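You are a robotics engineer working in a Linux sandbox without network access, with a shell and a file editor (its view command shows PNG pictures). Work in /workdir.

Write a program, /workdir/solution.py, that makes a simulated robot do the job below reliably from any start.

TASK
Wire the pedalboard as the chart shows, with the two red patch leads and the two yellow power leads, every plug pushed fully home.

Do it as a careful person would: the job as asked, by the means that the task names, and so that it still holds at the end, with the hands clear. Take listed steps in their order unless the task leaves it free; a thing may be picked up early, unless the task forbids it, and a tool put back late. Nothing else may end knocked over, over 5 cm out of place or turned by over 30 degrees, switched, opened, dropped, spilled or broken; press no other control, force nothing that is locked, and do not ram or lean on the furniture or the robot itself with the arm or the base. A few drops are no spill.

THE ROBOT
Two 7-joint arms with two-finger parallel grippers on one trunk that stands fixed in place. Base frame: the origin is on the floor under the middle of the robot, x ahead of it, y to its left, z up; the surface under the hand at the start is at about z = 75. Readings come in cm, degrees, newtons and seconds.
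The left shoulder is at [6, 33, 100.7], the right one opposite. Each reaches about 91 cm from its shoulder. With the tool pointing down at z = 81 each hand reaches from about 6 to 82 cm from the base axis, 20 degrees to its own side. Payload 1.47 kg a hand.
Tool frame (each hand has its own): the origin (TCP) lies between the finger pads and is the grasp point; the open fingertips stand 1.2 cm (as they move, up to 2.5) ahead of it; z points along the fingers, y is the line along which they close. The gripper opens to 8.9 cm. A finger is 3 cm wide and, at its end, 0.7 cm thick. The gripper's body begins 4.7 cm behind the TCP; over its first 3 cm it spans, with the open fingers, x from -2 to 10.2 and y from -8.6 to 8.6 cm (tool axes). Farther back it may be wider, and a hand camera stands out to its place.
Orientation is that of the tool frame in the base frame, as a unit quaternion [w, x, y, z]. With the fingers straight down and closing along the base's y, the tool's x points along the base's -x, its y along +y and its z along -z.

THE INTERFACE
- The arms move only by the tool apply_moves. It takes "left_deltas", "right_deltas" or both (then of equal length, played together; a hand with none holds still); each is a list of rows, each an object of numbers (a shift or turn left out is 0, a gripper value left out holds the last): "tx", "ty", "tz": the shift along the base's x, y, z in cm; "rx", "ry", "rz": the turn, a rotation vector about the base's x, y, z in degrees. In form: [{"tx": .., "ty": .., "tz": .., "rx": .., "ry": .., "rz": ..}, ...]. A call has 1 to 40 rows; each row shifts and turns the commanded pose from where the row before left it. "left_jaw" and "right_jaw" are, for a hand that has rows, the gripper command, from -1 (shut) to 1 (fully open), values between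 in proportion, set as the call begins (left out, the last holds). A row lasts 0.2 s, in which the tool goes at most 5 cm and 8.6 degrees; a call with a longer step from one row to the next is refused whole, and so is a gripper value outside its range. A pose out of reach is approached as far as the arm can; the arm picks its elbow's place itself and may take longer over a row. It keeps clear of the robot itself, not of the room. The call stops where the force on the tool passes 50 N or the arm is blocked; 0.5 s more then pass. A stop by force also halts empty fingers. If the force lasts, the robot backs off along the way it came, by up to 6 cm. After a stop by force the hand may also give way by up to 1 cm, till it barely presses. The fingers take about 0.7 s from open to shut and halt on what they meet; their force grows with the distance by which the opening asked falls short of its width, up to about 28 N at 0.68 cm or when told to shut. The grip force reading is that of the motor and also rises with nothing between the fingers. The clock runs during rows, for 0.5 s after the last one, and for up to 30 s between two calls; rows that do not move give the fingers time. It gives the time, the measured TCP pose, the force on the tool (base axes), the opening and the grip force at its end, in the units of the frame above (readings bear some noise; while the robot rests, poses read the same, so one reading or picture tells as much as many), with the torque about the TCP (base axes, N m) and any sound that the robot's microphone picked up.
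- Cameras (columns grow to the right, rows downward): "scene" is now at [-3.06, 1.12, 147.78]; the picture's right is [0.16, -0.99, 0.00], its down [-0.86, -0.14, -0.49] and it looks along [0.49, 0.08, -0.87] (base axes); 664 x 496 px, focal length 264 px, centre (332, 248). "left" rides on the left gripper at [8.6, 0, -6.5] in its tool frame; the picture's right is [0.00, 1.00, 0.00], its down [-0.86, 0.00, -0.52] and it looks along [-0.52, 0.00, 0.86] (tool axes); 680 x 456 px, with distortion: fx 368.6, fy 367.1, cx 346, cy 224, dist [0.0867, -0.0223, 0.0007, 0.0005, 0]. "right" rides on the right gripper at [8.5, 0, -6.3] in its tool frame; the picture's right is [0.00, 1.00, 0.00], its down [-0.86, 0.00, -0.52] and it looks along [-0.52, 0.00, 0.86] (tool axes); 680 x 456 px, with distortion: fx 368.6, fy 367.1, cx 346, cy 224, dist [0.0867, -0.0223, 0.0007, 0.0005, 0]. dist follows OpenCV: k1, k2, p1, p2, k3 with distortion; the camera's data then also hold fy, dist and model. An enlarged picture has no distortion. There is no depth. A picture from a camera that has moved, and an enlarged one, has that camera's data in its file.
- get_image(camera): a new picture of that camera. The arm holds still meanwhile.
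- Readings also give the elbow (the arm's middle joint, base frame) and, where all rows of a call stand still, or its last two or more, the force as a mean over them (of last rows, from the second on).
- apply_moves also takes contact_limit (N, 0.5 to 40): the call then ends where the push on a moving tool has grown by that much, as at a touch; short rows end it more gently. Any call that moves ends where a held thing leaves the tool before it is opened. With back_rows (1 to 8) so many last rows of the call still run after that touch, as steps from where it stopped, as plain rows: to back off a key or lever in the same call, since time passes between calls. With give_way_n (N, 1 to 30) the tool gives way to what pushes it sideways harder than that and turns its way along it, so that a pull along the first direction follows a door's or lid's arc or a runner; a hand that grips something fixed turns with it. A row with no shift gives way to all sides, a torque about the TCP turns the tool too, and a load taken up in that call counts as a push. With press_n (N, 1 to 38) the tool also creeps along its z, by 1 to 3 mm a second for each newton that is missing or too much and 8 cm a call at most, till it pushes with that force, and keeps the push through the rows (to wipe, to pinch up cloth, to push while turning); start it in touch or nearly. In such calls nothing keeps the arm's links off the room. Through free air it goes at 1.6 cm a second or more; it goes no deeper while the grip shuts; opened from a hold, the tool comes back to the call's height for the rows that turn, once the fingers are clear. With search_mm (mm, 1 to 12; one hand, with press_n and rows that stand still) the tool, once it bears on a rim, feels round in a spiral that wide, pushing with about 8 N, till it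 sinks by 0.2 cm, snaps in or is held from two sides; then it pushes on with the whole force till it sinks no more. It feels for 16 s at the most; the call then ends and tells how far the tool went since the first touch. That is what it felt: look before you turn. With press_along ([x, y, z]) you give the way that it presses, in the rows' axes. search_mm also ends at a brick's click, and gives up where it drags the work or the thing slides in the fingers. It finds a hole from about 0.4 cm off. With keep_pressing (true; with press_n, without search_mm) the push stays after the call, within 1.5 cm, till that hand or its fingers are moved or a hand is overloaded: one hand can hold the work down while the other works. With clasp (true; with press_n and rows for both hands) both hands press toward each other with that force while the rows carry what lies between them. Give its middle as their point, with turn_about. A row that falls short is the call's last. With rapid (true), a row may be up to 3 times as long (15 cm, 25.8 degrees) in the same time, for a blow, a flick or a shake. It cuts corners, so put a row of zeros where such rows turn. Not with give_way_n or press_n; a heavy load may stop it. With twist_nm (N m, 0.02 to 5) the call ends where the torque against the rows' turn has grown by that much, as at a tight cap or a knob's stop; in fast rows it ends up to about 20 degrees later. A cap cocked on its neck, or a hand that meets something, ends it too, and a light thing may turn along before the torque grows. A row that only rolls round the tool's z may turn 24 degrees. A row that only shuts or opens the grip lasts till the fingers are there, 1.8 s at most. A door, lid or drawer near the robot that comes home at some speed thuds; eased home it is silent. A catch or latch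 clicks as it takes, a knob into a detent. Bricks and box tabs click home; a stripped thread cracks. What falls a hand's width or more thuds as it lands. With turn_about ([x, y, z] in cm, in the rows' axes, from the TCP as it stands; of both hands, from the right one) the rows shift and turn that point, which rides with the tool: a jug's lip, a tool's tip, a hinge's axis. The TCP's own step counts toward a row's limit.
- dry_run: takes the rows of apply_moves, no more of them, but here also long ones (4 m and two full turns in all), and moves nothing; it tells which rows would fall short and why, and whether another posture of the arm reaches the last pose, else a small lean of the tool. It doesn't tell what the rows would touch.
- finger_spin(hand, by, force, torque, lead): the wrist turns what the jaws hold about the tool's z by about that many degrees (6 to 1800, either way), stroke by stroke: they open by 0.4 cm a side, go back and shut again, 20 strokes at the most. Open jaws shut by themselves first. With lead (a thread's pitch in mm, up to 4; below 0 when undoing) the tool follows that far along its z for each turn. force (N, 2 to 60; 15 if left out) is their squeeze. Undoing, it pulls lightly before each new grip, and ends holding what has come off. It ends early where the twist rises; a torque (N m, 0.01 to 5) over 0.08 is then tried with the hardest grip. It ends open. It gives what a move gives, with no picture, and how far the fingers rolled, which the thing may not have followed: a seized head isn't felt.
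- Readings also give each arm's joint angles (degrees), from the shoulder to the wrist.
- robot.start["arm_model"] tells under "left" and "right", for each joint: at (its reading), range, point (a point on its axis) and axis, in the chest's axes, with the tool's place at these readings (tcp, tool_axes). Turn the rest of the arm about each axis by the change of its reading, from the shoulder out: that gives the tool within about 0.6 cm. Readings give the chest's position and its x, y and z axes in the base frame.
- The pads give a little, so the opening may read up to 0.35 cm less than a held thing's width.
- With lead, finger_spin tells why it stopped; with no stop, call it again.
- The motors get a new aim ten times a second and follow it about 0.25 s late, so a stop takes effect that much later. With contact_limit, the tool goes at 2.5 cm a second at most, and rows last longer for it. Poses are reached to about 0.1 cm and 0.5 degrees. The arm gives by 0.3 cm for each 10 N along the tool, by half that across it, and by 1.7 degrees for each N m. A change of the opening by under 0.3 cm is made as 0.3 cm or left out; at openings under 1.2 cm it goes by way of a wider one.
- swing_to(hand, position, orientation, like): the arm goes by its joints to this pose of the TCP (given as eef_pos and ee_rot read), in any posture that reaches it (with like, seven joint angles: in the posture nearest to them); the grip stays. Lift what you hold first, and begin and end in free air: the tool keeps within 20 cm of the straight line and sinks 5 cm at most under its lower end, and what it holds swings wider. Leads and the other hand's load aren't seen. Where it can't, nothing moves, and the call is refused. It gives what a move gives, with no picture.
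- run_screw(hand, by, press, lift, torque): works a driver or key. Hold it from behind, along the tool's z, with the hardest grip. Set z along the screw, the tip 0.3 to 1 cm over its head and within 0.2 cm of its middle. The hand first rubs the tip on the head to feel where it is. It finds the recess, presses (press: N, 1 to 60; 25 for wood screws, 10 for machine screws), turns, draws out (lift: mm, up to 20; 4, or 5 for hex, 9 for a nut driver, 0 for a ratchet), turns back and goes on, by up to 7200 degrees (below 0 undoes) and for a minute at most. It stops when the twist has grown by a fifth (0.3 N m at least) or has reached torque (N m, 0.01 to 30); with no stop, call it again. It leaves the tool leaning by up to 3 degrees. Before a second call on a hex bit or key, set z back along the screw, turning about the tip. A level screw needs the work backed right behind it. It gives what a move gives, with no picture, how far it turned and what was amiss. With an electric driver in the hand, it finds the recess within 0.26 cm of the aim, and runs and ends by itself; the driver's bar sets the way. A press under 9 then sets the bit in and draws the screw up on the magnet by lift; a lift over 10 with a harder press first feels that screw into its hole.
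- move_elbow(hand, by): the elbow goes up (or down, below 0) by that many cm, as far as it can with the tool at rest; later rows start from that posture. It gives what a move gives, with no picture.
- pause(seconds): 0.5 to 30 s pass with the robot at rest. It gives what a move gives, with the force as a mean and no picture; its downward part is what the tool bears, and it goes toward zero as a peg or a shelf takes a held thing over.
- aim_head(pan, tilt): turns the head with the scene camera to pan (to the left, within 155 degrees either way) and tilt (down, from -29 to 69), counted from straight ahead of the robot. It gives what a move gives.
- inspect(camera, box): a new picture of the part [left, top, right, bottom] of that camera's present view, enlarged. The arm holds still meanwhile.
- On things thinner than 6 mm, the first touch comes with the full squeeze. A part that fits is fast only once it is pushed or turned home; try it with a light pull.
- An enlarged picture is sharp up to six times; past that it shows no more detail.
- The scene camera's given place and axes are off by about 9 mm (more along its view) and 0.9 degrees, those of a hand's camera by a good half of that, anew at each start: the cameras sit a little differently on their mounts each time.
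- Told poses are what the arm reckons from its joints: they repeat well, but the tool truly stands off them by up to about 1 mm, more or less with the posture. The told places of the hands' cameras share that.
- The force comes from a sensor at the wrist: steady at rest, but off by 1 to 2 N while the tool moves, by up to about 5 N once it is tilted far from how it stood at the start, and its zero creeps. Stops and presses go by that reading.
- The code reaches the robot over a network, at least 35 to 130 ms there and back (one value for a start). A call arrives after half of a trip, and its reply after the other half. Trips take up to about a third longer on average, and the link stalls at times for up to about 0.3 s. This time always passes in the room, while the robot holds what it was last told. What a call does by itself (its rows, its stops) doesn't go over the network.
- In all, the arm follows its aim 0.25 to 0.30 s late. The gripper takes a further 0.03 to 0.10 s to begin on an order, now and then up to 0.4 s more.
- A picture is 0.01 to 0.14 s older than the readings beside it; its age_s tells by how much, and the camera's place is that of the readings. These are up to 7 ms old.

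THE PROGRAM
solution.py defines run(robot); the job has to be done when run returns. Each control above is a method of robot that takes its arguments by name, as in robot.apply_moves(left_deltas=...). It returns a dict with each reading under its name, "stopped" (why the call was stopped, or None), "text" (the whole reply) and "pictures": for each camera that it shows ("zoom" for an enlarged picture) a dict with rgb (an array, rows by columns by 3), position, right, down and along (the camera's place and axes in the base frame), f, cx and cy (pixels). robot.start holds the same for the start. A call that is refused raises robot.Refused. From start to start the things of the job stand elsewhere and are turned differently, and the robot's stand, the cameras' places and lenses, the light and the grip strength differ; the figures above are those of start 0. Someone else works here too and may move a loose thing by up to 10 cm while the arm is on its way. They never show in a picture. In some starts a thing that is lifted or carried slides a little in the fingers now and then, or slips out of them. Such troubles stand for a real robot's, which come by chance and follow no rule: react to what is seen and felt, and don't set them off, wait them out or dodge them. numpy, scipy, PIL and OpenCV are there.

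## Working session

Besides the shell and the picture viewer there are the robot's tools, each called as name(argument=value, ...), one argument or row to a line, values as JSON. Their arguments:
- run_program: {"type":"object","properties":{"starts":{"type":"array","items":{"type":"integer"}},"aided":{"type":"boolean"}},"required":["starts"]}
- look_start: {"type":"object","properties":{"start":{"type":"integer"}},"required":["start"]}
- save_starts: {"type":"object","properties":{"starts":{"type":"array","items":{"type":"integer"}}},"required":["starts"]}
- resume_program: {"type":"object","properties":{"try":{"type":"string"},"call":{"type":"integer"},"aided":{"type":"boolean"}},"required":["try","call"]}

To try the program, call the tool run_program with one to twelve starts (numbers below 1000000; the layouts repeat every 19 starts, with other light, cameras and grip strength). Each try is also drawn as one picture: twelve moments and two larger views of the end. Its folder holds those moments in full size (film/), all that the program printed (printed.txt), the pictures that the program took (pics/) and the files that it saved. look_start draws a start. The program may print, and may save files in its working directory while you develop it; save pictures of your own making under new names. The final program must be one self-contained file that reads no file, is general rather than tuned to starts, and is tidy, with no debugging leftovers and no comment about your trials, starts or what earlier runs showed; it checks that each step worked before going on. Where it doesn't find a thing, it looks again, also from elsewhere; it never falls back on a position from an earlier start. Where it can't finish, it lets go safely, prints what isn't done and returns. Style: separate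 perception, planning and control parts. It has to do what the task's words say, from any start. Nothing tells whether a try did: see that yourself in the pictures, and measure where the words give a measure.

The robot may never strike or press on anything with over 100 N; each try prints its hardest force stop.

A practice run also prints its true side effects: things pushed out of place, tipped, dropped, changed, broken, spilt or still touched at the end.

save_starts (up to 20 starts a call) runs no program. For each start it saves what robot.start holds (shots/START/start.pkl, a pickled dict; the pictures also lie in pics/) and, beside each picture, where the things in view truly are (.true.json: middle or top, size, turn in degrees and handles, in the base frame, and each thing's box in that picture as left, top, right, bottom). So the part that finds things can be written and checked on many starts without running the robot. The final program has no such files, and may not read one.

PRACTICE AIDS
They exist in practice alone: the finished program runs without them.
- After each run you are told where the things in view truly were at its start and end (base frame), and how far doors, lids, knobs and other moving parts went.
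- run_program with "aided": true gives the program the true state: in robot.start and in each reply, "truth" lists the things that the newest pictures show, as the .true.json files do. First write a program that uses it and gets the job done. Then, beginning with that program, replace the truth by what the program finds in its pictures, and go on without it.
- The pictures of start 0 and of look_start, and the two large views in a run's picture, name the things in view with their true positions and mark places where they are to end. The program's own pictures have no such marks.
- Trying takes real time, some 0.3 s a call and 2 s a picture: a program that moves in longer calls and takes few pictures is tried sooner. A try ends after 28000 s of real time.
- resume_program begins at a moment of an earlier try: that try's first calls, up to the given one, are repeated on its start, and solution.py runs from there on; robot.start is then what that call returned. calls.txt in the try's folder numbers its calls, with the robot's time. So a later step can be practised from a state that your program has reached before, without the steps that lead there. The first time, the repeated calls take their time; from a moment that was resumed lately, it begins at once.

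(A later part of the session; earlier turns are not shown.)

```bash
cd /workdir; sed -n 345,680p src/e_plan.py; ./build.sh; cat w/lgs.sh
```

```text
        spot = board.at(12.0, SOCKETS[socket][0] + 19 * curl)
        top = replace(aimed, position=spot + 9.0 * board.inward + 32.5 * UP)
        way = [hover_pose(board, start_pose(board, grasp), 24.0), top, top.shifted(-4 * UP),
               aimed.shifted(3 * UP), aimed]
        yield Step(grasp, way, cost + costs[curl] + 3 * strain(grasp.hand, top) ** 2,
                   {grasp.hand: socket}, spot)


def lifted_pose(board, pose):
    return replace(hover_pose(board, pose, CARRY_HEIGHT), tilt=0.0, lean=0.0)


def way_out(survey, grasp):
    """How a hand first gets its lead out from under wired ones, low over the table; and a cost."""
    board, start, chain = survey.board, start_pose(survey.board, grasp), lead_chain(grasp.lead)
    loops = [other.cable for other in survey.leads if other.sockets and other is not grasp.lead]
    above = [loop for loop in loops if nearest_gap(chain, loop).min() < 0.6]
    if grasp.socket or not above:
        return [start], 0.0
    length = 7.0 + np.max((start.position - np.concatenate(above)) @ board.inward, initial=-7.0)
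    way = [start.shifted(2.5 * UP - out * board.inward) for out in (0, length)]
    if nearest_gap(np.linspace(way[0].position, way[1].position), np.concatenate(loops)).min() < 1.2:
        return [start], 14.0
    return way, 2.0


def drawing_out(survey, lead, grasp, start, far, tried=()):
    """How a hand can draw a long lead out till its plug `far` lies clear for the other hand.

    That plug is dragged along once the cable is taut; `tried` are places where it was no good.
    Gives the way from `start`, the spot that the plug ends at, and the cost.
    """
    board, hand, side = survey.board, grasp.hand, SIDE[grasp.hand]
    out, u, v = (grid.ravel() for grid in np.mgrid[0:19:6.0, 8:27:2.0, 0:49:2.0])
    top, loose = lifted_pose(board, start), loose_plugs(survey, lead)
    bends, ends = top.position - out[:, None] * board.inward, board.at(u, side * v, CARRY_HEIGHT)
    spots, mishap = np.tile(grip_point(far), (len(u), 1)), np.zeros(len(u))
    for places in np.r_[np.linspace(top.position, bends, 5), np.linspace(bends, ends, 14)]:
        pull = (places - spots) * [1, 1, 0]
        drag = np.maximum(np.linalg.norm(pull, axis=1) - TRAIL, 0)
        spots = spots + drag[:, None] * unit(pull)
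        mishap = np.maximum(mishap, (drag > 0.5) * ramp(nearest_gap(spots, loose), 4.0, 1.5))
    costs = (ground_cost(survey, clutter(survey, lead), spots) + 5 * mishap
             + 0.08 * gap(spots, far.neck) + 0.12 * out + 0.6 * (TRAIL - gap(spots, ends))
             + 8 * ramp(unit((ends - far.neck) * [1, 1, 0]) @ far.axis, 0.0, 0.8)
             + 10 * ramp(v - side * board.local(spots)[:, 1], 24, 15)
             + 8 * ramp(nearest_gap(spots, np.reshape(tried, (-1, 3))), 6.0, 2.0)
             + 3 * (reach_strain(hand, bends) ** 2 + reach_strain(hand, ends) ** 2
                    + reach_strain(OTHER[hand], spots) ** 2))
    best, yaw = costs.argmin(), board.yaw + 60 * side
    bend = Pose(bends[best], top.yaw + (yaw - top.yaw) * out[best] / 36)
    return [top, bend, Pose(ends[best], yaw)], spots[best], costs[best]


def touching(survey, lead):
    """The kinds of the loose leads that lie on or under this one."""
    return [other.kind for other in survey.leads if other is not lead and not other.sockets
            and nearest_gap(lead_chain(lead), lead_chain(other)).min() < 0.8]


def other_end(lead, plug):
    """A lead's other plug or, where that isn't seen, one where the cable would run on to."""
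    cable = lead.cable_from(plug)
    onward = unit(cable[-1] - cable[-4:][0])
    unseen = Plug(lead.kind, cable[-1] + (lead.kind.cable - len(cable) / 2) * onward, onward)
    return next((other for other in lead.plugs if other is not plug), unseen)


def two_handed(survey, lead, plug, link):
    """The ways to begin a long lead at this plug, for both hands to wire it together.

    It only comes out straight where the hand's turn opens its bend.
    """
    sockets = dict(zip(HANDS, sorted(link, key=lambda name: -SOCKETS[name][0])))
    for grasp in plug_grasps(survey, lead, plug):
        if not grasp.backward:
            first, effort = way_out(survey, grasp)
            way, spot, cost = drawing_out(survey, lead, grasp, first[-1], other_end(lead, plug))
            bend = abs(winding(lead, plug) + way[-1].yaw - grasp.pose.yaw)
            cost += (grasp.cost + effort + 14 * ramp(bend, 90, 220)
                     + 8 * len(touching(survey, lead)))
            yield Step(grasp, first + way, cost, sockets, spot)


def far_end(survey, spot, others):
    """The yellow lead and plug seen at about `spot` that aren't of the `others`; else two Nones."""
    strangers = [plug for lead in others for plug in lead.plugs]
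    seen = [(gap(grip_point(plug), spot) + 8 * (len(lead.plugs) - 1), lead, plug)
            for lead in survey.leads if lead.kind is POWER and not lead.sockets
            for plug in lead.plugs if not any(same_plug(plug, other) for other in strangers)]
    distance, lead, plug = min(seen, key=lambda entry: entry[0], default=(np.inf, None, None))
    return (lead, plug) if distance < 20 else (None, None)


def overboard(survey, spot):
    """A plug that hangs over the table's edge before `spot`, as if it lay out beyond it."""
    outward, brink = -survey.board.inward, survey.table.look_up(survey.table.inland, spot[None])[0]
    return Plug(POWER, spot + (brink + 8.0) * outward, outward)


def second_grasps(survey, lead, plug, hand, partner):
    """A hand's grasps on a plug that keep well to its side of the other hand's pose, best first."""
    def extent(pose):
        ends = pose.position + np.outer((0, 7), heading(pose.yaw))
        return SIDE[hand] * survey.board.local(ends)[:, 1]

    grasps = [replace(grasp, cost=grasp.cost + 4 * grasp.backward)
              for grasp in plug_grasps(survey, lead, plug)
              if grasp.hand == hand and extent(grasp.pose).min() - extent(partner).max() > 13]
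    return sorted(grasps, key=lambda grasp: grasp.cost)


def span(link):
    return abs(SOCKETS[link[0]][0] - SOCKETS[link[1]][0])


def loop_ground(board, link):
    """Points of the table that a link's lead will hang over."""
    (left, kind), (right, _) = SOCKETS[link[0]], SOCKETS[link[1]]
    reach = 4 + np.sqrt(kind.cable ** 2 - span(link) ** 2) / 2
    across = np.linspace(left, right, int(span(link)))
    return board.at(*np.meshgrid(np.arange(4, reach), across)).reshape(-1, 3)


def open_links(survey, links):
    """The links that no lead makes yet."""
    return [link for link in links
            if not any(set(lead.sockets) == set(link) for lead in survey.leads)]


def wait_cost(link, todo):
    """Short links come first, so that the long leads come to lie on top; above all the red."""
    low, high = sorted(SOCKETS[name][0] for name in link)
    return sum(16.0 if SOCKETS[other[0]][1] is JACK and low < SOCKETS[other[0]][0] < high else 3.0
               for other in todo if span(other) < span(link) - 1)


def haul_cost(survey, lead, link, todo):
    """What it costs in carrying to give that link to this lead rather than to the other one."""
    def haul(lead, link):
        return gap(lead.cable.mean(0), sum(map(survey.board.socket, link)) / 2) ** 2 / 100

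    costs = [haul(lead, link) + haul(other, second) - haul(lead, second) - haul(other, link)
             for other in survey.leads if other is not lead and other.kind is lead.kind
             for second in todo if second != link and SOCKETS[second[0]][1] is lead.kind]
    return np.clip(max(costs, default=0.0), 0, 8)


def patch_ground(board, links):
    """Points of the table that the red leads hang over, once they are wired."""
    return np.reshape([loop_ground(board, link) for link in links
                       if SOCKETS[link[0]][1] is JACK], (-1, 3))


def burial_cost(survey, lead, link, links):
    """What it costs that this link's lead will hang over others that have yet to be taken.

    A yellow lead can be towed out from under a red one, as long as its bend stays within reach.
    """
    board, ground, cost = survey.board, loop_ground(survey.board, link), 0.0
    for other in survey.leads:
        if other is lead or other.sockets:
            continue
        if lead.kind is POWER:
            cost += 24 * ramp(nearest_gap(lead_chain(other), ground), 1.5, 0.5).mean() ** 0.5
        elif other.kind is POWER:
            bend = bend_of(other)
            free = nearest_gap(bend, patch_ground(board, links)) > 6 and board.local(bend)[1] < 25
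            nearest = min(nearest_gap(grip_point(plug), ground) for plug in other.plugs)
            cost += (7 if free else 25) * ramp(nearest, 2.8, 1.8)
    return cost


def wiring_steps(survey, links):
    """Steps that finish a lead, begin one, or begin a begun one anew, each with an extra cost."""
    todo, begun = open_links(survey, links), any(len(lead.sockets) == 1 for lead in survey.leads)
    for lead, link in itertools.product(survey.leads, todo):
        if (SOCKETS[link[0]][1] is not lead.kind or len(lead.sockets) == 2
                or any(name in survey.proud and name not in lead.sockets for name in link)):
            continue
        choice = (wait_cost(link, todo) + haul_cost(survey, lead, link, todo)
                  + burial_cost(survey, lead, link, links))
        for plug in lead.plugs:
            extra = choice + (9 if plug.socket else 25 * begun)
            if lead.sockets and not plug.socket:
                extra, steps = 0, [step for socket, mate in (link, link[::-1]) if mate in lead.sockets
                                   for step in finishes(survey, lead, plug, socket)]
            elif lead.kind is POWER:
                steps = two_handed(survey, lead, plug, link)
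            else:
                steps = [*layings(survey, lead, plug, *link), *layings(survey, lead, plug, *link[::-1])]
            yield from ((step, extra) for step in steps)


# ---- steps that clear the way ----

def carried(points, start, ends, turns):
    """Where points go with a hand that goes from `start` to each of `ends`, turning by `turns`."""
    level, angles = (points - start) * [1, 1, 0], np.radians(turns)[:, None, None]
    return (points - level + (ends - start)[:, None]
            + level * np.cos(angles) + np.cross(UP, level) * np.sin(angles))


def outline(lead):
    """The places of a lead's plugs and, last, of its bend."""
    return np.array([grip_point(plug) for plug in lead.plugs] + [bend_of(lead)])


def trailings(grasp):
    """Straight pulls with a hook: the hand's ends and turns, and the lead's outline after each.

    The lead swings in behind the hook as a trailer does.
    """
    start, lead = grasp.pose.position, grasp.lead
    aside, length = (grid.ravel() for grid in np.mgrid[-60:61:10.0, 4:25:2.0])
    way = heading(yaw_of(start - middle_of(lead)) + aside)
    lag = np.arctan(np.tan(np.radians(aside / 2)) * np.exp(-length / (0.35 * lead.kind.cable)))
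    ends, turns = start + length[:, None] * way, aside - 2 * np.degrees(lag)
    return ends + way, turns, carried(outline(lead), start, ends, turns)


def nudgings(grasp):
    """Straight moves of a held plug: the hand's ends and turns, and the lead's outline after each.

    The rest of the lead follows half the turn, and lags by its slack.
    """
    start, before = grasp.pose.position, outline(grasp.lead)
    x, y, turns = (grid.ravel() for grid in np.mgrid[-12:13:1.5, -12:13:1.5, -40:41:40.0])
    ends = start + np.c_[x, y, np.zeros_like(x)]
    moves = carried(before, start, ends, turns / 2) - before
    slack = np.minimum(np.linalg.norm(moves, axis=-1), SLACK * (gap(before, start) > 1))
    return ends, turns, before + moves - slack[..., None] * unit(moves)


def lying_cost(survey, lead, things, outlines):
    """What it costs to have a lead lie in each of these outlines: 0 along the board, in the clear."""
    board, plugs, bends = survey.board, outlines[:, :-1], outlines[:, -1]
    legs = np.linspace(plugs.mean(1), bends, 5)[1:]
    askew, (u, v, _) = wrap(yaw_of(bends - legs[0]) - board.yaw), board.local(bends).T
    far_reach = np.where(askew < 0, *(reach_strain(hand, plugs.mean(1)) for hand in HANDS))
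    return (ground_cost(survey, things, plugs).sum(1) + 3 * far_reach ** 2
            + 4 * ramp(gap(plugs[:, 0], plugs[:, -1]), 5, 2) + 4 * ramp(abs(abs(askew) - 90), 10, 60)
            + 4 * ramp(nearest_gap(legs, things), 4.0, 2.0).max(0)
            + 6 * ramp(nearest_gap(legs, loose_plugs(survey, lead)), 6.0, 4.0).max(0)
            + 6 * (survey.table.look_up(survey.table.inland, legs) == 0).mean(0)
            + 12 * ramp(u, 6, 3) + 12 * ramp(-v, 35, 40))


def tows(survey, lead, reserved):
    """The ways to drag a loose lead low over the table, clear of all else and of `reserved` points."""
    board, things = survey.board, clutter(survey, lead)[::2, :3]
    avoided, before = np.r_[things, reserved], outline(lead)
    present = lying_cost(survey, lead, avoided, before[None])
    for grasp in hooks(survey, lead) + [grasp for plug in lead.plugs
                                        for grasp in plug_grasps(survey, lead, plug)]:
        start = grasp.pose.shifted(0.3 * UP * bool(grasp.plug))
        ends, turns, outlines = nudgings(grasp) if grasp.plug else trailings(grasp)
        costs, length = lying_cost(survey, lead, avoided, outlines), gap(ends, start.position)
        track = np.linspace(start.position, ends, 7)[1:]
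        costs += (20 * ramp(present - costs, 7, 2) + (0.3 if grasp.plug else 0.1) * length
                  + 0.02 * abs(turns) + 8 * ramp(nearest_gap(track, things), 3.0, 1.0).max(0)
                  + 18 * (JACK in touching(survey, lead)) * ramp(length, SLACK, 2 * SLACK)
                  + 20 * (survey.table.look_up(survey.table.inland, ends) < 1.5)
                  + 3 * reach_strain(grasp.hand, ends) ** 2 + 4 * ramp(board.local(ends)[:, 1], 24, 30))
        best = costs.argmin()
        end = Pose(ends[best] * [1, 1, 0] + start.position * UP, start.yaw + turns[best])
        ease = 0.0 if grasp.plug else 1.2 * unit(start.position - end.position)
        if board_clearance(survey, end) > 1 and strain(grasp.hand, end) < 1.2:
            yield Step(grasp, [start, end, end.shifted(ease)], costs[best] + grasp.cost)


def blocked_plugs(survey, lead):
    """The red plugs on the table that can't be taken only because this lead lies in the way."""
    without = replace(survey, leads=[other for other in survey.leads if other is not lead])
    return [plug for other in without.leads if other.kind is JACK for plug in other.plugs
            if not any(plug_grasps(survey, other, end) for end in other.plugs if not end.socket)
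            and not plug.socket and plug_grasps(without, other, plug)]


def clearing_steps(survey, links):
    """Steps that tow a loose lead which lies badly or is in the way, each with an extra cost."""
    todo, begun = open_links(survey, links), any(len(lead.sockets) == 1 for lead in survey.leads)
    for lead in survey.leads:
        if lead.sockets or not any(SOCKETS[link[0]][1] is lead.kind for link in todo):
            continue
        blocked = np.reshape([grip_point(plug) for plug in blocked_plugs(survey, lead)], (-1, 3))
        extra = 5 + 14 * (begun and not len(blocked))
        if lead.kind is JACK:
            extra += 18 * any(plug_grasps(survey, lead, plug) for plug in lead.plugs)
        yield from ((step, extra) for step in
                    tows(survey, lead, np.r_[blocked, patch_ground(survey.board, todo)]))


def touching_pose(survey):
    """A hand and a pose with its fingertips on the barest part of the table."""
    places, _ = open_ground(survey, clutter(survey))
    brink = survey.table.look_up(survey.table.inland, places)
    place = places[np.minimum(nearest_gap(places, clutter(survey)), brink).argmax()]
    hand = min(HANDS, key=lambda hand: reach_strain(hand, place))
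    return hand, grasp_pose(place, PARKED[hand].yaw, survey.board.table)


def resting_way(survey, lead, pose):
    """The way on which a hand lays the plug that it holds on clear table close by."""
    places, costs = open_ground(survey, clutter(survey, lead))
    place = places[(costs + 0.4 * gap(places, pose.position)).argmin()]
    return way_between(survey.board, pose, grasp_pose(place, pose.yaw, survey.board.table + 0.4))


# ---- the choice ----

def repeat_cost(step, old):
    """What a step costs on top for being like one that has been taken and has led back here."""
    new_pose, old_pose = step.grasp.pose, old.grasp.pose
    same_place = gap(new_pose.position, old_pose.position) < 1.5
    same_hold = step.grasp.hand == old.grasp.hand and abs(new_pose.yaw - old_pose.yaw) < 30
    if step.spot is not None and step.grasp.socket:
        return 3 * (old.spot is not None and gap(step.spot, old.spot) < 5) + same_place * same_hold
    return 3 * same_place * (1 + same_hold) + 2 * (not step.sockets and not old.sockets)


def next_steps(survey, links, unseated, taken):
    """All steps that may help now, best first; `unseated` are sockets whose plugs aren't home."""
    options = [(Step(grasp, [], grasp.cost, {grasp.hand: plug.socket}), -20)
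               for lead in survey.leads for plug in lead.plugs if plug.socket in unseated
               for grasp in plug_grasps(survey, lead, plug)]
    options += [*wiring_steps(survey, links), *clearing_steps(survey, links)]
    steps = [replace(step, cost=step.cost + extra + sum(repeat_cost(step, old) for old in taken))
             for step, extra in options]
    return sorted(steps, key=lambda step: step.cost)


2116 solution.py
#!/bin/bash
# very short log: no good held/push lines
W=${W:-200} w/lg.sh "$@" | grep -v -e '^  push .* True True' -e '^  held [0-9]* s 0\.[5-9]' -e '^  swing'
```

run_program(
  starts=[191,192,193,194,195,197,198,200,202,203,205,206],
  aided=true,
)

```text
start 191: the program ran to its end; ended at 829 s after 375 calls; force stops 0; side effects: none; picture: runs/027_start191/film.png
truly, at the start (base frame, cm): red patch lead middle [52.5, 12.6, 75.4]; jack plug middle [53.3, 2.9, 75.7], turned 167.0 degrees; jack plug middle [47.5, 4.3, 75.7], turned 167.0 degrees; red patch lead middle [52.2, -27.6, 75.4]; jack plug middle [45.9, -20.2, 75.7], turned 22.0 degrees; jack plug middle [51.4, -18.0, 75.7], turned 23.0 degrees; yellow power lead middle [46.5, 0.1, 75.2]; power plug middle [53.1, -10.4, 75.5], turned 176.0 degrees; power plug middle [47.1, -10.0, 75.5], turned 176.0 degrees; yellow power lead middle [37.1, -23.8, 75.2]; power plug middle [35.2, -12.1, 75.5], turned -6.0 degrees; power plug middle [41.2, -12.7, 75.5], turned -6.0 degrees; pedalboard middle [63.8, -7.7, 79.7], turned -91.0 degrees; purple key switch middle [50.7, -52.8, 76.5], turned -180.0 degrees
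truly, at the end (base frame, cm): red patch lead middle [48.2, 4.9, 79.5]; jack plug middle [57.4, 7.2, 80.4], turned -91.0 degrees; jack plug middle [57.3, 2.4, 80.4], turned -91.0 degrees; red patch lead middle [48.0, -7.4, 79.3]; jack plug middle [57.2, -5.2, 80.4], turned -91.0 degrees; jack plug middle [57.1, -10.0, 80.4], turned -91.0 degrees; yellow power lead middle [49.9, -15.4, 79.4]; power plug middle [56.5, -1.4, 80.4], turned -92.0 degrees; power plug middle [55.9, -30.0, 80.4], turned 89.0 degrees; yellow power lead middle [45.3, -19.8, 77.9]; power plug middle [56.3, -13.8, 80.4], turned 107.0 degrees; power plug middle [56.0, -26.2, 80.4], turned -91.0 degrees; purple key switch middle [50.7, -52.8, 76.5], turned -180.0 degrees; blue key switch middle [54.9, -57.2, 76.5], turned 0.0 degrees; switch rack middle [54.9, -55.0, 75.5], turned -90.0 degrees; orange key switch middle [59.1, -52.8, 76.5], turned -90.0 degrees

start 192: the program ran to its end; ended at 773 s after 363 calls; force stops 0; side effects: pedal power a is still touched; picture: runs/027_start192/film.png
truly, at the start (base frame, cm): red patch lead middle [41.2, 9.7, 75.4]; jack plug middle [42.3, 0.1, 75.7], turned 169.0 degrees; jack plug middle [36.4, 1.3, 75.7], turned 169.0 degrees; red patch lead middle [42.3, -23.0, 75.4]; jack plug middle [36.8, -15.0, 75.7], turned 16.0 degrees; jack plug middle [42.6, -13.4, 75.7], turned 16.0 degrees; yellow power lead middle [27.5, 1.1, 75.2]; power plug middle [28.6, -10.3, 75.5], turned 177.0 degrees; power plug middle [22.6, -10.0, 75.5], turned 177.0 degrees; yellow power lead middle [26.9, -12.3, 75.3]; power plug middle [23.4, -0.8, 75.5], turned -2.0 degrees; power plug middle [29.4, -1.0, 75.5], turned -2.0 degrees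; pedalboard middle [53.7, -2.6, 79.7], turned -89.0 degrees
truly, at the end (base frame, cm): red patch lead middle [37.6, 9.3, 79.9]; jack plug middle [46.7, 12.0, 80.4], turned -89.0 degrees; jack plug middle [46.7, 7.2, 80.4], turned -89.0 degrees; red patch lead middle [37.9, -2.9, 79.5]; jack plug middle [47.0, -0.4, 80.4], turned -89.0 degrees; jack plug middle [47.1, -5.2, 80.4], turned -89.0 degrees; yellow power lead middle [11.6, 14.5, 8.5]; power plug middle [12.9, 2.3, 14.6], turned -154.0 degrees; power plug middle [20.0, 7.2, 5.2], turned 13.0 degrees; yellow power lead middle [33.7, -36.7, 75.3]; power plug middle [21.7, -36.2, 75.5], turned 75.0 degrees; power plug middle [23.0, -35.2, 75.5], turned 87.0 degrees; purple key switch middle [40.7, -47.8, 76.5], turned -180.0 degrees; blue key switch middle [44.9, -52.2, 76.5], turned 0.0 degrees; switch rack middle [44.9, -50.0, 75.5], turned -90.0 degrees; orange key switch middle [49.1, -47.8, 76.5], turned -90.0 degrees
Not done: no lead joins chorus DC and supply 9V
Not done: no lead joins delay DC and supply 12V

start 193: the program ran to its end; ended at 813 s after 394 calls; force stops 0; side effects: none; picture: runs/027_start193/film.png
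truly, at the start (base frame, cm): red patch lead middle [47.0, 34.4, 75.4]; jack plug middle [48.3, 24.8, 75.7], turned 169.0 degrees; jack plug middle [42.4, 25.9, 75.7], turned 169.0 degrees; red patch lead middle [41.4, -11.2, 75.4]; jack plug middle [41.2, -1.5, 75.7], turned -17.0 degrees; jack plug middle [46.9, -3.3, 75.7], turned -17.0 degrees; yellow power lead middle [31.6, 26.7, 75.2]; power plug middle [37.6, 16.5, 75.5], turned -165.0 degrees; power plug middle [31.8, 14.9, 75.5], turned -165.0 degrees; yellow power lead middle [40.4, 5.6, 75.2]; power plug middle [41.9, 17.1, 75.5], turned -17.0 degrees; power plug middle [47.6, 15.3, 75.5], turned -17.0 degrees; pedalboard middle [58.4, 13.8, 79.7], turned -89.0 degrees; wiring chart middle [76.9, 7.1, 88.3], turned -91.0 degrees
truly, at the end (base frame, cm): red patch lead middle [42.5, 26.0, 79.5]; jack plug middle [51.6, 28.6, 80.4], turned -90.0 degrees; jack plug middle [51.7, 23.7, 80.4], turned -89.0 degrees; red patch lead middle [42.6, 13.7, 79.4]; jack plug middle [51.7, 16.2, 80.4], turned -90.0 degrees; jack plug middle [51.8, 11.3, 80.4], turned -89.0 degrees; yellow power lead middle [42.7, 5.6, 79.2]; power plug middle [51.0, 19.9, 80.4], turned -89.0 degrees; power plug middle [51.2, -8.7, 80.4], turned -89.0 degrees; yellow power lead middle [40.4, 2.4, 77.8]; power plug middle [51.1, 7.5, 80.4], turned -89.0 degrees; power plug middle [51.2, -4.9, 80.4], turned -89.0 degrees; keypad case middle [50.9, -51.0, 76.7], turned -90.0 degrees; purple key switch middle [45.7, -32.8, 76.5], turned -180.0 degrees; blue key switch middle [49.9, -37.2, 76.5], turned 0.0 degrees; switch rack middle [49.9, -35.0, 75.5], turned -90.0 degrees

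start 194: the program ran to its end; ended at 832 s after 410 calls; force stops 0; side effects: none; picture: runs/027_start194/film.png
truly, at the start (base frame, cm): red patch lead middle [41.7, 21.5, 75.4]; jack plug middle [45.3, 12.5, 75.7], turned -176.0 degrees; jack plug middle [39.3, 12.1, 75.7], turned -176.0 degrees; red patch lead middle [42.8, -19.0, 75.4]; jack plug middle [39.2, -10.0, 75.7], turned 3.0 degrees; jack plug middle [45.3, -9.7, 75.7], turned 3.0 degrees; yellow power lead middle [31.4, 16.6, 75.2]; power plug middle [35.7, 5.5, 75.5], turned -173.0 degrees; power plug middle [29.7, 4.9, 75.5], turned -173.0 degrees; yellow power lead middle [41.8, -7.2, 75.2]; power plug middle [39.8, 4.4, 75.5], turned -5.0 degrees; power plug middle [45.8, 3.9, 75.5], turned -5.0 degrees; pedalboard middle [56.6, -1.5, 79.7], turned -94.0 degrees; purple key switch middle [45.7, -42.8, 76.5], turned -180.0 degrees; orange key switch middle [54.1, -42.8, 76.5], turned -90.0 degrees; switch rack middle [49.9, -45.0, 75.5], turned -90.0 degrees
truly, at the end (base frame, cm): red patch lead middle [41.6, 11.8, 79.5]; jack plug middle [50.9, 13.7, 80.4], turned -94.0 degrees; jack plug middle [50.5, 8.9, 80.4], turned -94.0 degrees; red patch lead middle [41.8, 0.6, 78.9]; jack plug middle [49.8, -3.5, 80.4], turned -94.0 degrees; jack plug middle [50.0, 1.3, 80.4], turned -93.0 degrees; yellow power lead middle [40.8, -8.4, 78.1]; power plug middle [49.6, 5.1, 80.4], turned -93.0 degrees; power plug middle [47.7, -23.4, 80.4], turned -94.0 degrees; yellow power lead middle [37.6, -12.9, 77.9]; power plug middle [48.8, -7.2, 80.4], turned -94.0 degrees; power plug middle [48.0, -19.6, 80.4], turned -93.0 degrees; purple key switch middle [45.7,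 -42.8, 76.5], turned -180.0 degrees; blue key switch middle [49.9, -47.2, 76.5], turned 0.0 degrees; switch rack middle [49.9, -45.0, 75.5], turned -90.0 degrees; orange key switch middle [54.1, -42.8, 76.5], turned -90.0 degrees

start 195: the program ran to its end; ended at 1841 s after 732 calls; force stops 0; side effects: none; picture: runs/027_start195/film.png
truly, at the start (base frame, cm): red patch lead middle [36.3, 13.3, 75.4]; jack plug middle [40.6, 4.7, 75.7], turned -172.0 degrees; jack plug middle [34.7, 3.8, 75.7], turned -172.0 degrees; red patch lead middle [35.9, -26.3, 75.5]; jack plug middle [36.8, -16.7, 75.7], turned -23.0 degrees; jack plug middle [42.2, -19.0, 75.7], turned -23.0 degrees; yellow power lead middle [25.6, 13.4, 75.2]; power plug middle [29.4, 2.2, 75.5], turned -176.0 degrees; power plug middle [23.4, 1.8, 75.5], turned -176.0 degrees; yellow power lead middle [32.0, -22.4, 75.2]; power plug middle [24.8, -13.1, 75.5], turned 22.0 degrees; power plug middle [30.2, -10.6, 75.5], turned 23.0 degrees; pedalboard middle [52.9, -8.4, 79.7], turned -91.0 degrees; purple key switch middle [40.7, -52.8, 76.5], turned -180.0 degrees; orange key switch middle [49.1, -52.8, 76.5], turned -90.0 degrees; switch rack middle [44.9, -55.0, 75.5], turned -90.0 degrees
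truly, at the end (base frame, cm): red patch lead middle [37.7, 4.5, 79.5]; jack plug middle [46.8, 6.6, 80.4], turned -92.0 degrees; jack plug middle [46.7, 1.8, 80.4], turned -91.0 degrees; red patch lead middle [38.4, -6.6, 79.1]; jack plug middle [46.5, -10.6, 80.4], turned -92.0 degrees; jack plug middle [46.5, -5.8, 80.4], turned -91.0 degrees; yellow power lead middle [25.0, 13.5, 75.2]; power plug middle [25.1, 2.7, 75.5], turned 163.0 degrees; power plug middle [23.4, 1.8, 75.5], turned -176.0 degrees; yellow power lead middle [28.3, 7.6, 75.8]; power plug middle [18.4, -5.9, 72.7], turned -27.0 degrees; purple key switch middle [40.7, -52.8, 76.5], turned -180.0 degrees; blue key switch middle [44.9, -57.2, 76.5], turned 0.0 degrees; switch rack middle [44.9, -55.0, 75.5], turned -90.0 degrees; orange key switch middle [49.1, -52.8, 76.5], turned -90.0 degrees; keypad case middle [45.9, -71.0, 76.7], turned -90.0 degrees
Not done: no lead joins chorus DC and supply 9V
Not done: no lead joins delay DC and supply 12V

start 197: the program ran to its end; ended at 772 s after 375 calls; force stops 0; side effects: none; picture: runs/027_start197/film.png
truly, at the start (base frame, cm): red patch lead middle [39.2, 29.5, 75.4]; jack plug middle [40.0, 19.9, 75.7], turned 167.0 degrees; jack plug middle [34.2, 21.2, 75.7], turned 167.0 degrees; red patch lead middle [38.7, -7.2, 75.4]; jack plug middle [34.5, 1.5, 75.7], turned 8.0 degrees; jack plug middle [40.5, 2.3, 75.7], turned 8.0 degrees; yellow power lead middle [29.5, 25.1, 75.2]; power plug middle [30.1, 13.3, 75.5], turned 168.0 degrees; power plug middle [24.2, 14.6, 75.5], turned 168.0 degrees; yellow power lead middle [22.8, -8.9, 75.2]; power plug middle [24.0, 2.9, 75.5], turned -20.0 degrees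; power plug middle [29.6, 0.8, 75.5], turned -20.0 degrees; pedalboard middle [52.1, 9.3, 79.7], turned -95.0 degrees; wiring chart middle [73.9, 3.5, 88.3], turned -86.0 degrees
truly, at the end (base frame, cm): red patch lead middle [37.4, 23.1, 79.6]; jack plug middle [46.7, 24.7, 80.4], turned -95.0 degrees; jack plug middle [46.3, 19.9, 80.4], turned -94.0 degrees; red patch lead middle [37.5, 11.8, 79.0]; jack plug middle [45.3, 7.5, 80.4], turned -95.0 degrees; jack plug middle [45.7, 12.3, 80.4], turned -94.0 degrees; yellow power lead middle [35.8, 2.7, 78.9]; power plug middle [45.3, 16.1, 80.4], turned -95.0 degrees; power plug middle [42.9, -12.4, 80.4], turned -96.0 degrees; yellow power lead middle [33.0, -1.7, 77.8]; power plug middle [44.3, 3.8, 80.4], turned -96.0 degrees; power plug middle [43.2, -8.6, 80.4], turned -95.0 degrees; purple key switch middle [40.7, -37.8, 76.5], turned -180.0 degrees; blue key switch middle [44.9, -42.2, 76.5], turned 0.0 degrees; keypad case middle [45.9, -56.0, 76.7], turned -90.0 degrees; switch rack middle [44.9, -40.0, 75.5], turned -90.0 degrees

start 198: the program ran to its end; ended at 1067 s after 490 calls; force stops 0; side effects: pedal power a on the floor; pedal power b on the floor; picture: runs/027_start198/film.png
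truly, at the start (base frame, cm): red patch lead middle [41.2, 32.5, 75.4]; jack plug middle [43.3, 23.0, 75.7], turned 174.0 degrees; jack plug middle [37.3, 23.6, 75.7], turned 174.0 degrees; red patch lead middle [39.7, -17.2, 75.4]; jack plug middle [36.6, -8.0, 75.7], turned 1.0 degrees; jack plug middle [42.6, -8.0, 75.7], turned 1.0 degrees; yellow power lead middle [32.8, 30.4, 75.2]; power plug middle [31.1, 18.7, 75.5], turned 157.0 degrees; power plug middle [25.5, 21.1, 75.5], turned 157.0 degrees; yellow power lead middle [29.3, -8.1, 75.2]; power plug middle [26.8, 3.4, 75.5], turned -2.0 degrees; power plug middle [32.8, 3.2, 75.5], turned -2.0 degrees; pedalboard middle [53.4, 9.7, 79.7], turned -89.0 degrees; purple key switch middle [40.7, -37.8, 76.5], turned -180.0 degrees; wiring chart middle [75.7, 9.9, 88.3], turned -86.0 degrees; orange key switch middle [49.1, -37.8, 76.5], turned -90.0 degrees
truly, at the end (base frame, cm): red patch lead middle [38.2, 20.8, 79.1]; jack plug middle [46.5, 19.5, 80.4], turned -89.0 degrees; jack plug middle [46.5, 24.3, 80.4], turned -88.0 degrees; red patch lead middle [37.6, 9.5, 79.5]; jack plug middle [46.8, 11.9, 80.4], turned -89.0 degrees; jack plug middle [46.8, 7.1, 80.4], turned -88.0 degrees; yellow power lead middle [36.8, -6.4, 78.2]; power plug middle [46.5, -9.1, 80.4], turned -89.0 degrees; power plug middle [46.2, 3.3, 80.4], turned -89.0 degrees; purple key switch middle [40.7, -37.8, 76.5], turned -180.0 degrees; blue key switch middle [44.9, -42.2, 76.5], turned 0.0 degrees; keypad case middle [45.9, -56.0, 76.7], turned -90.0 degrees; switch rack middle [44.9, -40.0, 75.5], turned -90.0 degrees; orange key switch middle [49.1, -37.8, 76.5], turned -90.0 degrees; keycap rack middle [44.9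, -72.0, 75.5], turned -90.0 degrees
Not done: no lead joins chorus DC and supply 9V

start 200: the program ran to its end; ended at 759 s after 363 calls; force stops 0; side effects: none; picture: runs/027_start200/film.png
truly, at the start (base frame, cm): red patch lead middle [46.5, 34.8, 75.4]; jack plug middle [50.0, 25.8, 75.7], turned -177.0 degrees; jack plug middle [44.0, 25.4, 75.7], turned -177.0 degrees; red patch lead middle [48.3, -5.8, 75.4]; jack plug middle [44.5, 3.2, 75.7], turned 5.0 degrees; jack plug middle [50.5, 3.7, 75.7], turned 5.0 degrees; yellow power lead middle [49.0, 24.8, 75.2]; power plug middle [47.4, 13.1, 75.5], turned 157.0 degrees; power plug middle [41.8, 15.4, 75.5], turned 157.0 degrees; yellow power lead middle [38.6, -4.8, 75.2]; power plug middle [35.3, 6.5, 75.5], turned 1.0 degrees; power plug middle [41.3, 6.7, 75.5], turned 1.0 degrees; pedalboard middle [62.7, 13.5, 79.7], turned -86.0 degrees; purple key switch middle [50.7, -32.8, 76.5], turned -180.0 degrees
truly, at the end (base frame, cm): red patch lead middle [46.1, 24.7, 79.5]; jack plug middle [55.1, 27.8, 80.4], turned -87.0 degrees; jack plug middle [55.4, 23.0, 80.4], turned -86.0 degrees; red patch lead middle [47.2, 11.6, 79.4]; jack plug middle [55.8, 15.4, 80.4], turned -86.0 degrees; jack plug middle [56.1, 10.6, 80.4], turned -86.0 degrees; yellow power lead middle [47.4, 5.5, 79.7]; power plug middle [54.9, 19.1, 80.4], turned -84.0 degrees; power plug middle [56.7, -9.3, 80.4], turned -88.0 degrees; yellow power lead middle [45.3, -0.2, 77.9]; power plug middle [55.6, 6.8, 80.4], turned -88.0 degrees; power plug middle [56.5, -5.6, 80.4], turned -86.0 degrees; purple key switch middle [50.7, -32.8, 76.5], turned -180.0 degrees; keypad case middle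 [55.9, -51.0, 76.7], turned -90.0 degrees; switch rack middle [54.9, -35.0, 75.5], turned -90.0 degrees

start 202: the program ran to its end; ended at 795 s after 423 calls; force stops 0; side effects: pedal power a on the floor; pedal power b on the floor; picture: runs/027_start202/film.png
truly, at the start (base frame, cm): red patch lead middle [52.0, 30.3, 75.4]; jack plug middle [55.5, 21.3, 75.7], turned -177.0 degrees; jack plug middle [49.5, 20.9, 75.7], turned -177.0 degrees; red patch lead middle [51.7, -5.9, 75.5]; jack plug middle [49.8, 3.6, 75.7], turned -6.0 degrees; jack plug middle [56.0, 2.8, 75.7], turned -7.0 degrees; yellow power lead middle [38.8, 37.0, 75.2]; power plug middle [47.5, 29.0, 75.5], turned -147.0 degrees; power plug middle [42.5, 25.7, 75.5], turned -147.0 degrees; yellow power lead middle [47.4, 1.8, 75.2]; power plug middle [45.0, 13.4, 75.5], turned -3.0 degrees; power plug middle [51.0, 13.1, 75.5], turned -3.0 degrees; pedalboard middle [65.3, 9.2, 79.7], turned -89.0 degrees; purple key switch middle [55.7, -32.8, 76.5], turned -180.0 degrees; orange key switch middle [64.1, -32.8, 76.5], turned -90.0 degrees; switch rack middle [59.9, -35.0, 75.5], turned -90.0 degrees
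truly, at the end (base frame, cm): red patch lead middle [50.5, 19.8, 79.1]; jack plug middle [58.8, 18.9, 80.4], turned -88.0 degrees; jack plug middle [58.6, 23.7, 80.4], turned -87.0 degrees; red patch lead middle [50.1, 8.8, 79.2]; jack plug middle [59.1, 11.3, 80.4], turned -88.0 degrees; jack plug middle [59.3, 6.5, 80.4], turned -88.0 degrees; yellow power lead middle [42.2, 46.1, 75.2]; power plug middle [49.4, 37.2, 75.5], turned -151.0 degrees; power plug middle [48.2, 36.5, 75.5], turned -135.0 degrees; yellow power lead middle [42.2, -34.1, 0.2]; power plug middle [32.0, -42.2, 0.5], turned 114.0 degrees; power plug middle [31.1, -33.7, 0.5], turned 120.0 degrees; purple key switch middle [55.7, -32.8, 76.5], turned -180.0 degrees; keypad case middle [60.9, -51.0, 76.7], turned -90.0 degrees; blue key switch middle [59.9, -37.2, 76.5], turned 0.0 degrees
Not done: no lead joins chorus DC and supply 9V
Not done: no lead joins delay DC and supply 12V

start 203: the program ran to its end; ended at 2057 s after 808 calls; force stops 0; side effects: none; picture: runs/027_start203/film.png
truly, at the start (base frame, cm): red patch lead middle [50.2, 14.9, 75.4]; jack plug middle [56.7, 7.8, 75.7], turned -155.0 degrees; jack plug middle [51.3, 5.3, 75.7], turned -155.0 degrees; red patch lead middle [51.2, -26.3, 75.4]; jack plug middle [50.8, -16.7, 75.7], turned -16.0 degrees; jack plug middle [56.6, -18.3, 75.7], turned -16.0 degrees; yellow power lead middle [40.4, 17.2, 75.2]; power plug middle [45.8, 6.7, 75.5], turned -167.0 degrees; power plug middle [40.0, 5.4, 75.5], turned -167.0 degrees; yellow power lead middle [48.6, -16.6, 75.2]; power plug middle [47.9, -6.8, 75.5], turned 14.0 degrees; power plug middle [53.7, -5.4, 75.5], turned 14.0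 degrees
truly, at the end (base frame, cm): red patch lead middle [52.1, 2.0, 79.5]; jack plug middle [61.1, 4.7, 80.4], turned -89.0 degrees; jack plug middle [61.3, -0.1, 80.4], turned -88.0 degrees; red patch lead middle [53.4, -9.1, 78.9]; jack plug middle [61.6, -12.5, 80.4], turned -89.0 degrees; jack plug middle [61.4, -7.7, 80.4], turned -88.0 degrees; yellow power lead middle [53.1, -18.2, 78.1]; power plug middle [60.6, -4.0, 80.4], turned -88.0 degrees; power plug middle [61.3, -32.5, 80.4], turned -88.0 degrees; yellow power lead middle [42.7, -25.7, 75.1]; power plug middle [32.9, -23.0, 61.1], turned -6.0 degrees; power plug middle [61.2, -28.7, 80.4], turned -88.0 degrees; purple key switch middle [55.7, -52.8, 76.5], turned -180.0 degrees; blue key switch middle [59.9, -57.2, 76.5], turned 0.0 degrees; switch rack middle [59.9, -55.0, 75.5], turned -90.0 degrees
Not done: no lead joins delay DC and supply 12V

start 205: the program ran to its end; ended at 732 s after 344 calls; force stops 0; side effects: none; picture: runs/027_start205/film.png
truly, at the start (base frame, cm): red patch lead middle [45.2, 20.3, 75.4]; jack plug middle [50.9, 12.5, 75.7], turned -162.0 degrees; jack plug middle [45.2, 10.6, 75.7], turned -162.0 degrees; red patch lead middle [50.7, -14.2, 75.4]; jack plug middle [45.4, -6.1, 75.7], turned 15.0 degrees; jack plug middle [51.2, -4.5, 75.7], turned 15.0 degrees; yellow power lead middle [33.5, 23.7, 75.2]; power plug middle [40.1, 13.9, 75.5], turned -161.0 degrees; power plug middle [34.5, 11.9, 75.5], turned -161.0 degrees; yellow power lead middle [38.5, -24.5, 75.2]; power plug middle [35.7, -13.0, 75.5], turned -1.0 degrees; power plug middle [41.7, -13.1, 75.5], turned -1.0 degrees; pedalboard middle [61.7, 1.6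, 79.7], turned -87.0 degrees
truly, at the end (base frame, cm): red patch lead middle [45.4, 13.2, 79.6]; jack plug middle [54.4, 16.1, 80.4], turned -88.0 degrees; jack plug middle [54.6, 11.3, 80.4], turned -87.0 degrees; red patch lead middle [45.9, 1.0, 79.4]; jack plug middle [54.9, 3.7, 80.4], turned -88.0 degrees; jack plug middle [55.1, -1.1, 80.4], turned -87.0 degrees; yellow power lead middle [46.3, -7.1, 79.0]; power plug middle [54.0, 7.4, 80.4], turned -87.0 degrees; power plug middle [55.2, -21.1, 80.4], turned -88.0 degrees; yellow power lead middle [44.0, -11.7, 77.8]; power plug middle [55.0, -17.3, 80.4], turned -88.0 degrees; purple key switch middle [50.7, -42.8, 76.5], turned -180.0 degrees; blue key switch middle [54.9, -47.2, 76.5], turned 0.0 degrees; switch rack middle [54.9, -45.0, 75.5], turned -90.0 degrees; keypad case middle [55.9, -61.0, 76.7], turned -90.0 degrees; orange key switch middle [59.1, -42.8, 76.5], turned -90.0 degrees

start 206: the program ran to its end; ended at 1262 s after 674 calls; force stops 0; side effects: none; picture: runs/027_start206/film.png
truly, at the start (base frame, cm): red patch lead middle [49.1, 6.2, 75.4]; jack plug middle [52.7, -2.8, 75.7], turned -176.0 degrees; jack plug middle [46.7, -3.2, 75.7], turned -176.0 degrees; red patch lead middle [50.1, -29.1, 75.4]; jack plug middle [45.1, -20.9, 75.7], turned 13.0 degrees; jack plug middle [51.0, -19.5, 75.7], turned 13.0 degrees; yellow power lead middle [37.2, 16.7, 75.2]; power plug middle [40.0, 5.2, 75.5], turned 179.0 degrees; power plug middle [34.0, 5.4, 75.5], turned 179.0 degrees; yellow power lead middle [39.8, -23.0, 75.2]; power plug middle [39.7, -11.5, 75.5], turned -8.0 degrees; power plug middle [45.7, -12.4, 75.5], turned -8.0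 degrees; pedalboard middle [63.1, -9.4, 79.7], turned -92.0 degrees; purple key switch middle [50.7, -52.8, 76.5], turned -180.0 degrees; orange key switch middle [59.1, -52.8, 76.5], turned -90.0 degrees
truly, at the end (base frame, cm): red patch lead middle [47.8, 3.5, 79.6]; jack plug middle [57.0, 5.6, 80.4], turned -92.0 degrees; jack plug middle [56.8, 0.8, 80.4], turned -92.0 degrees; red patch lead middle [47.2, -8.8, 79.6]; jack plug middle [56.4, -6.7, 80.4], turned -92.0 degrees; jack plug middle [56.3, -11.6, 80.4], turned -92.0 degrees; yellow power lead middle [44.4, -20.8, 77.9]; power plug middle [55.5, -15.3, 80.4], turned -92.0 degrees; power plug middle [55.0, -27.7, 80.4], turned -91.0 degrees; yellow power lead middle [43.0, -28.5, 76.5]; power plug middle [49.9, -34.5, 75.5], turned -142.0 degrees; power plug middle [54.9, -31.5, 80.4], turned -92.0 degrees; purple key switch middle [50.7, -52.8, 76.5], turned -180.0 degrees; blue key switch middle [54.9, -57.2, 76.5], turned 0.0 degrees; switch rack middle [54.9, -55.0, 75.5], turned -90.0 degrees; orange key switch middle [59.1, -52.8, 76.5], turned -90.0 degrees
Not done: no lead joins chorus DC and supply 9V
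```

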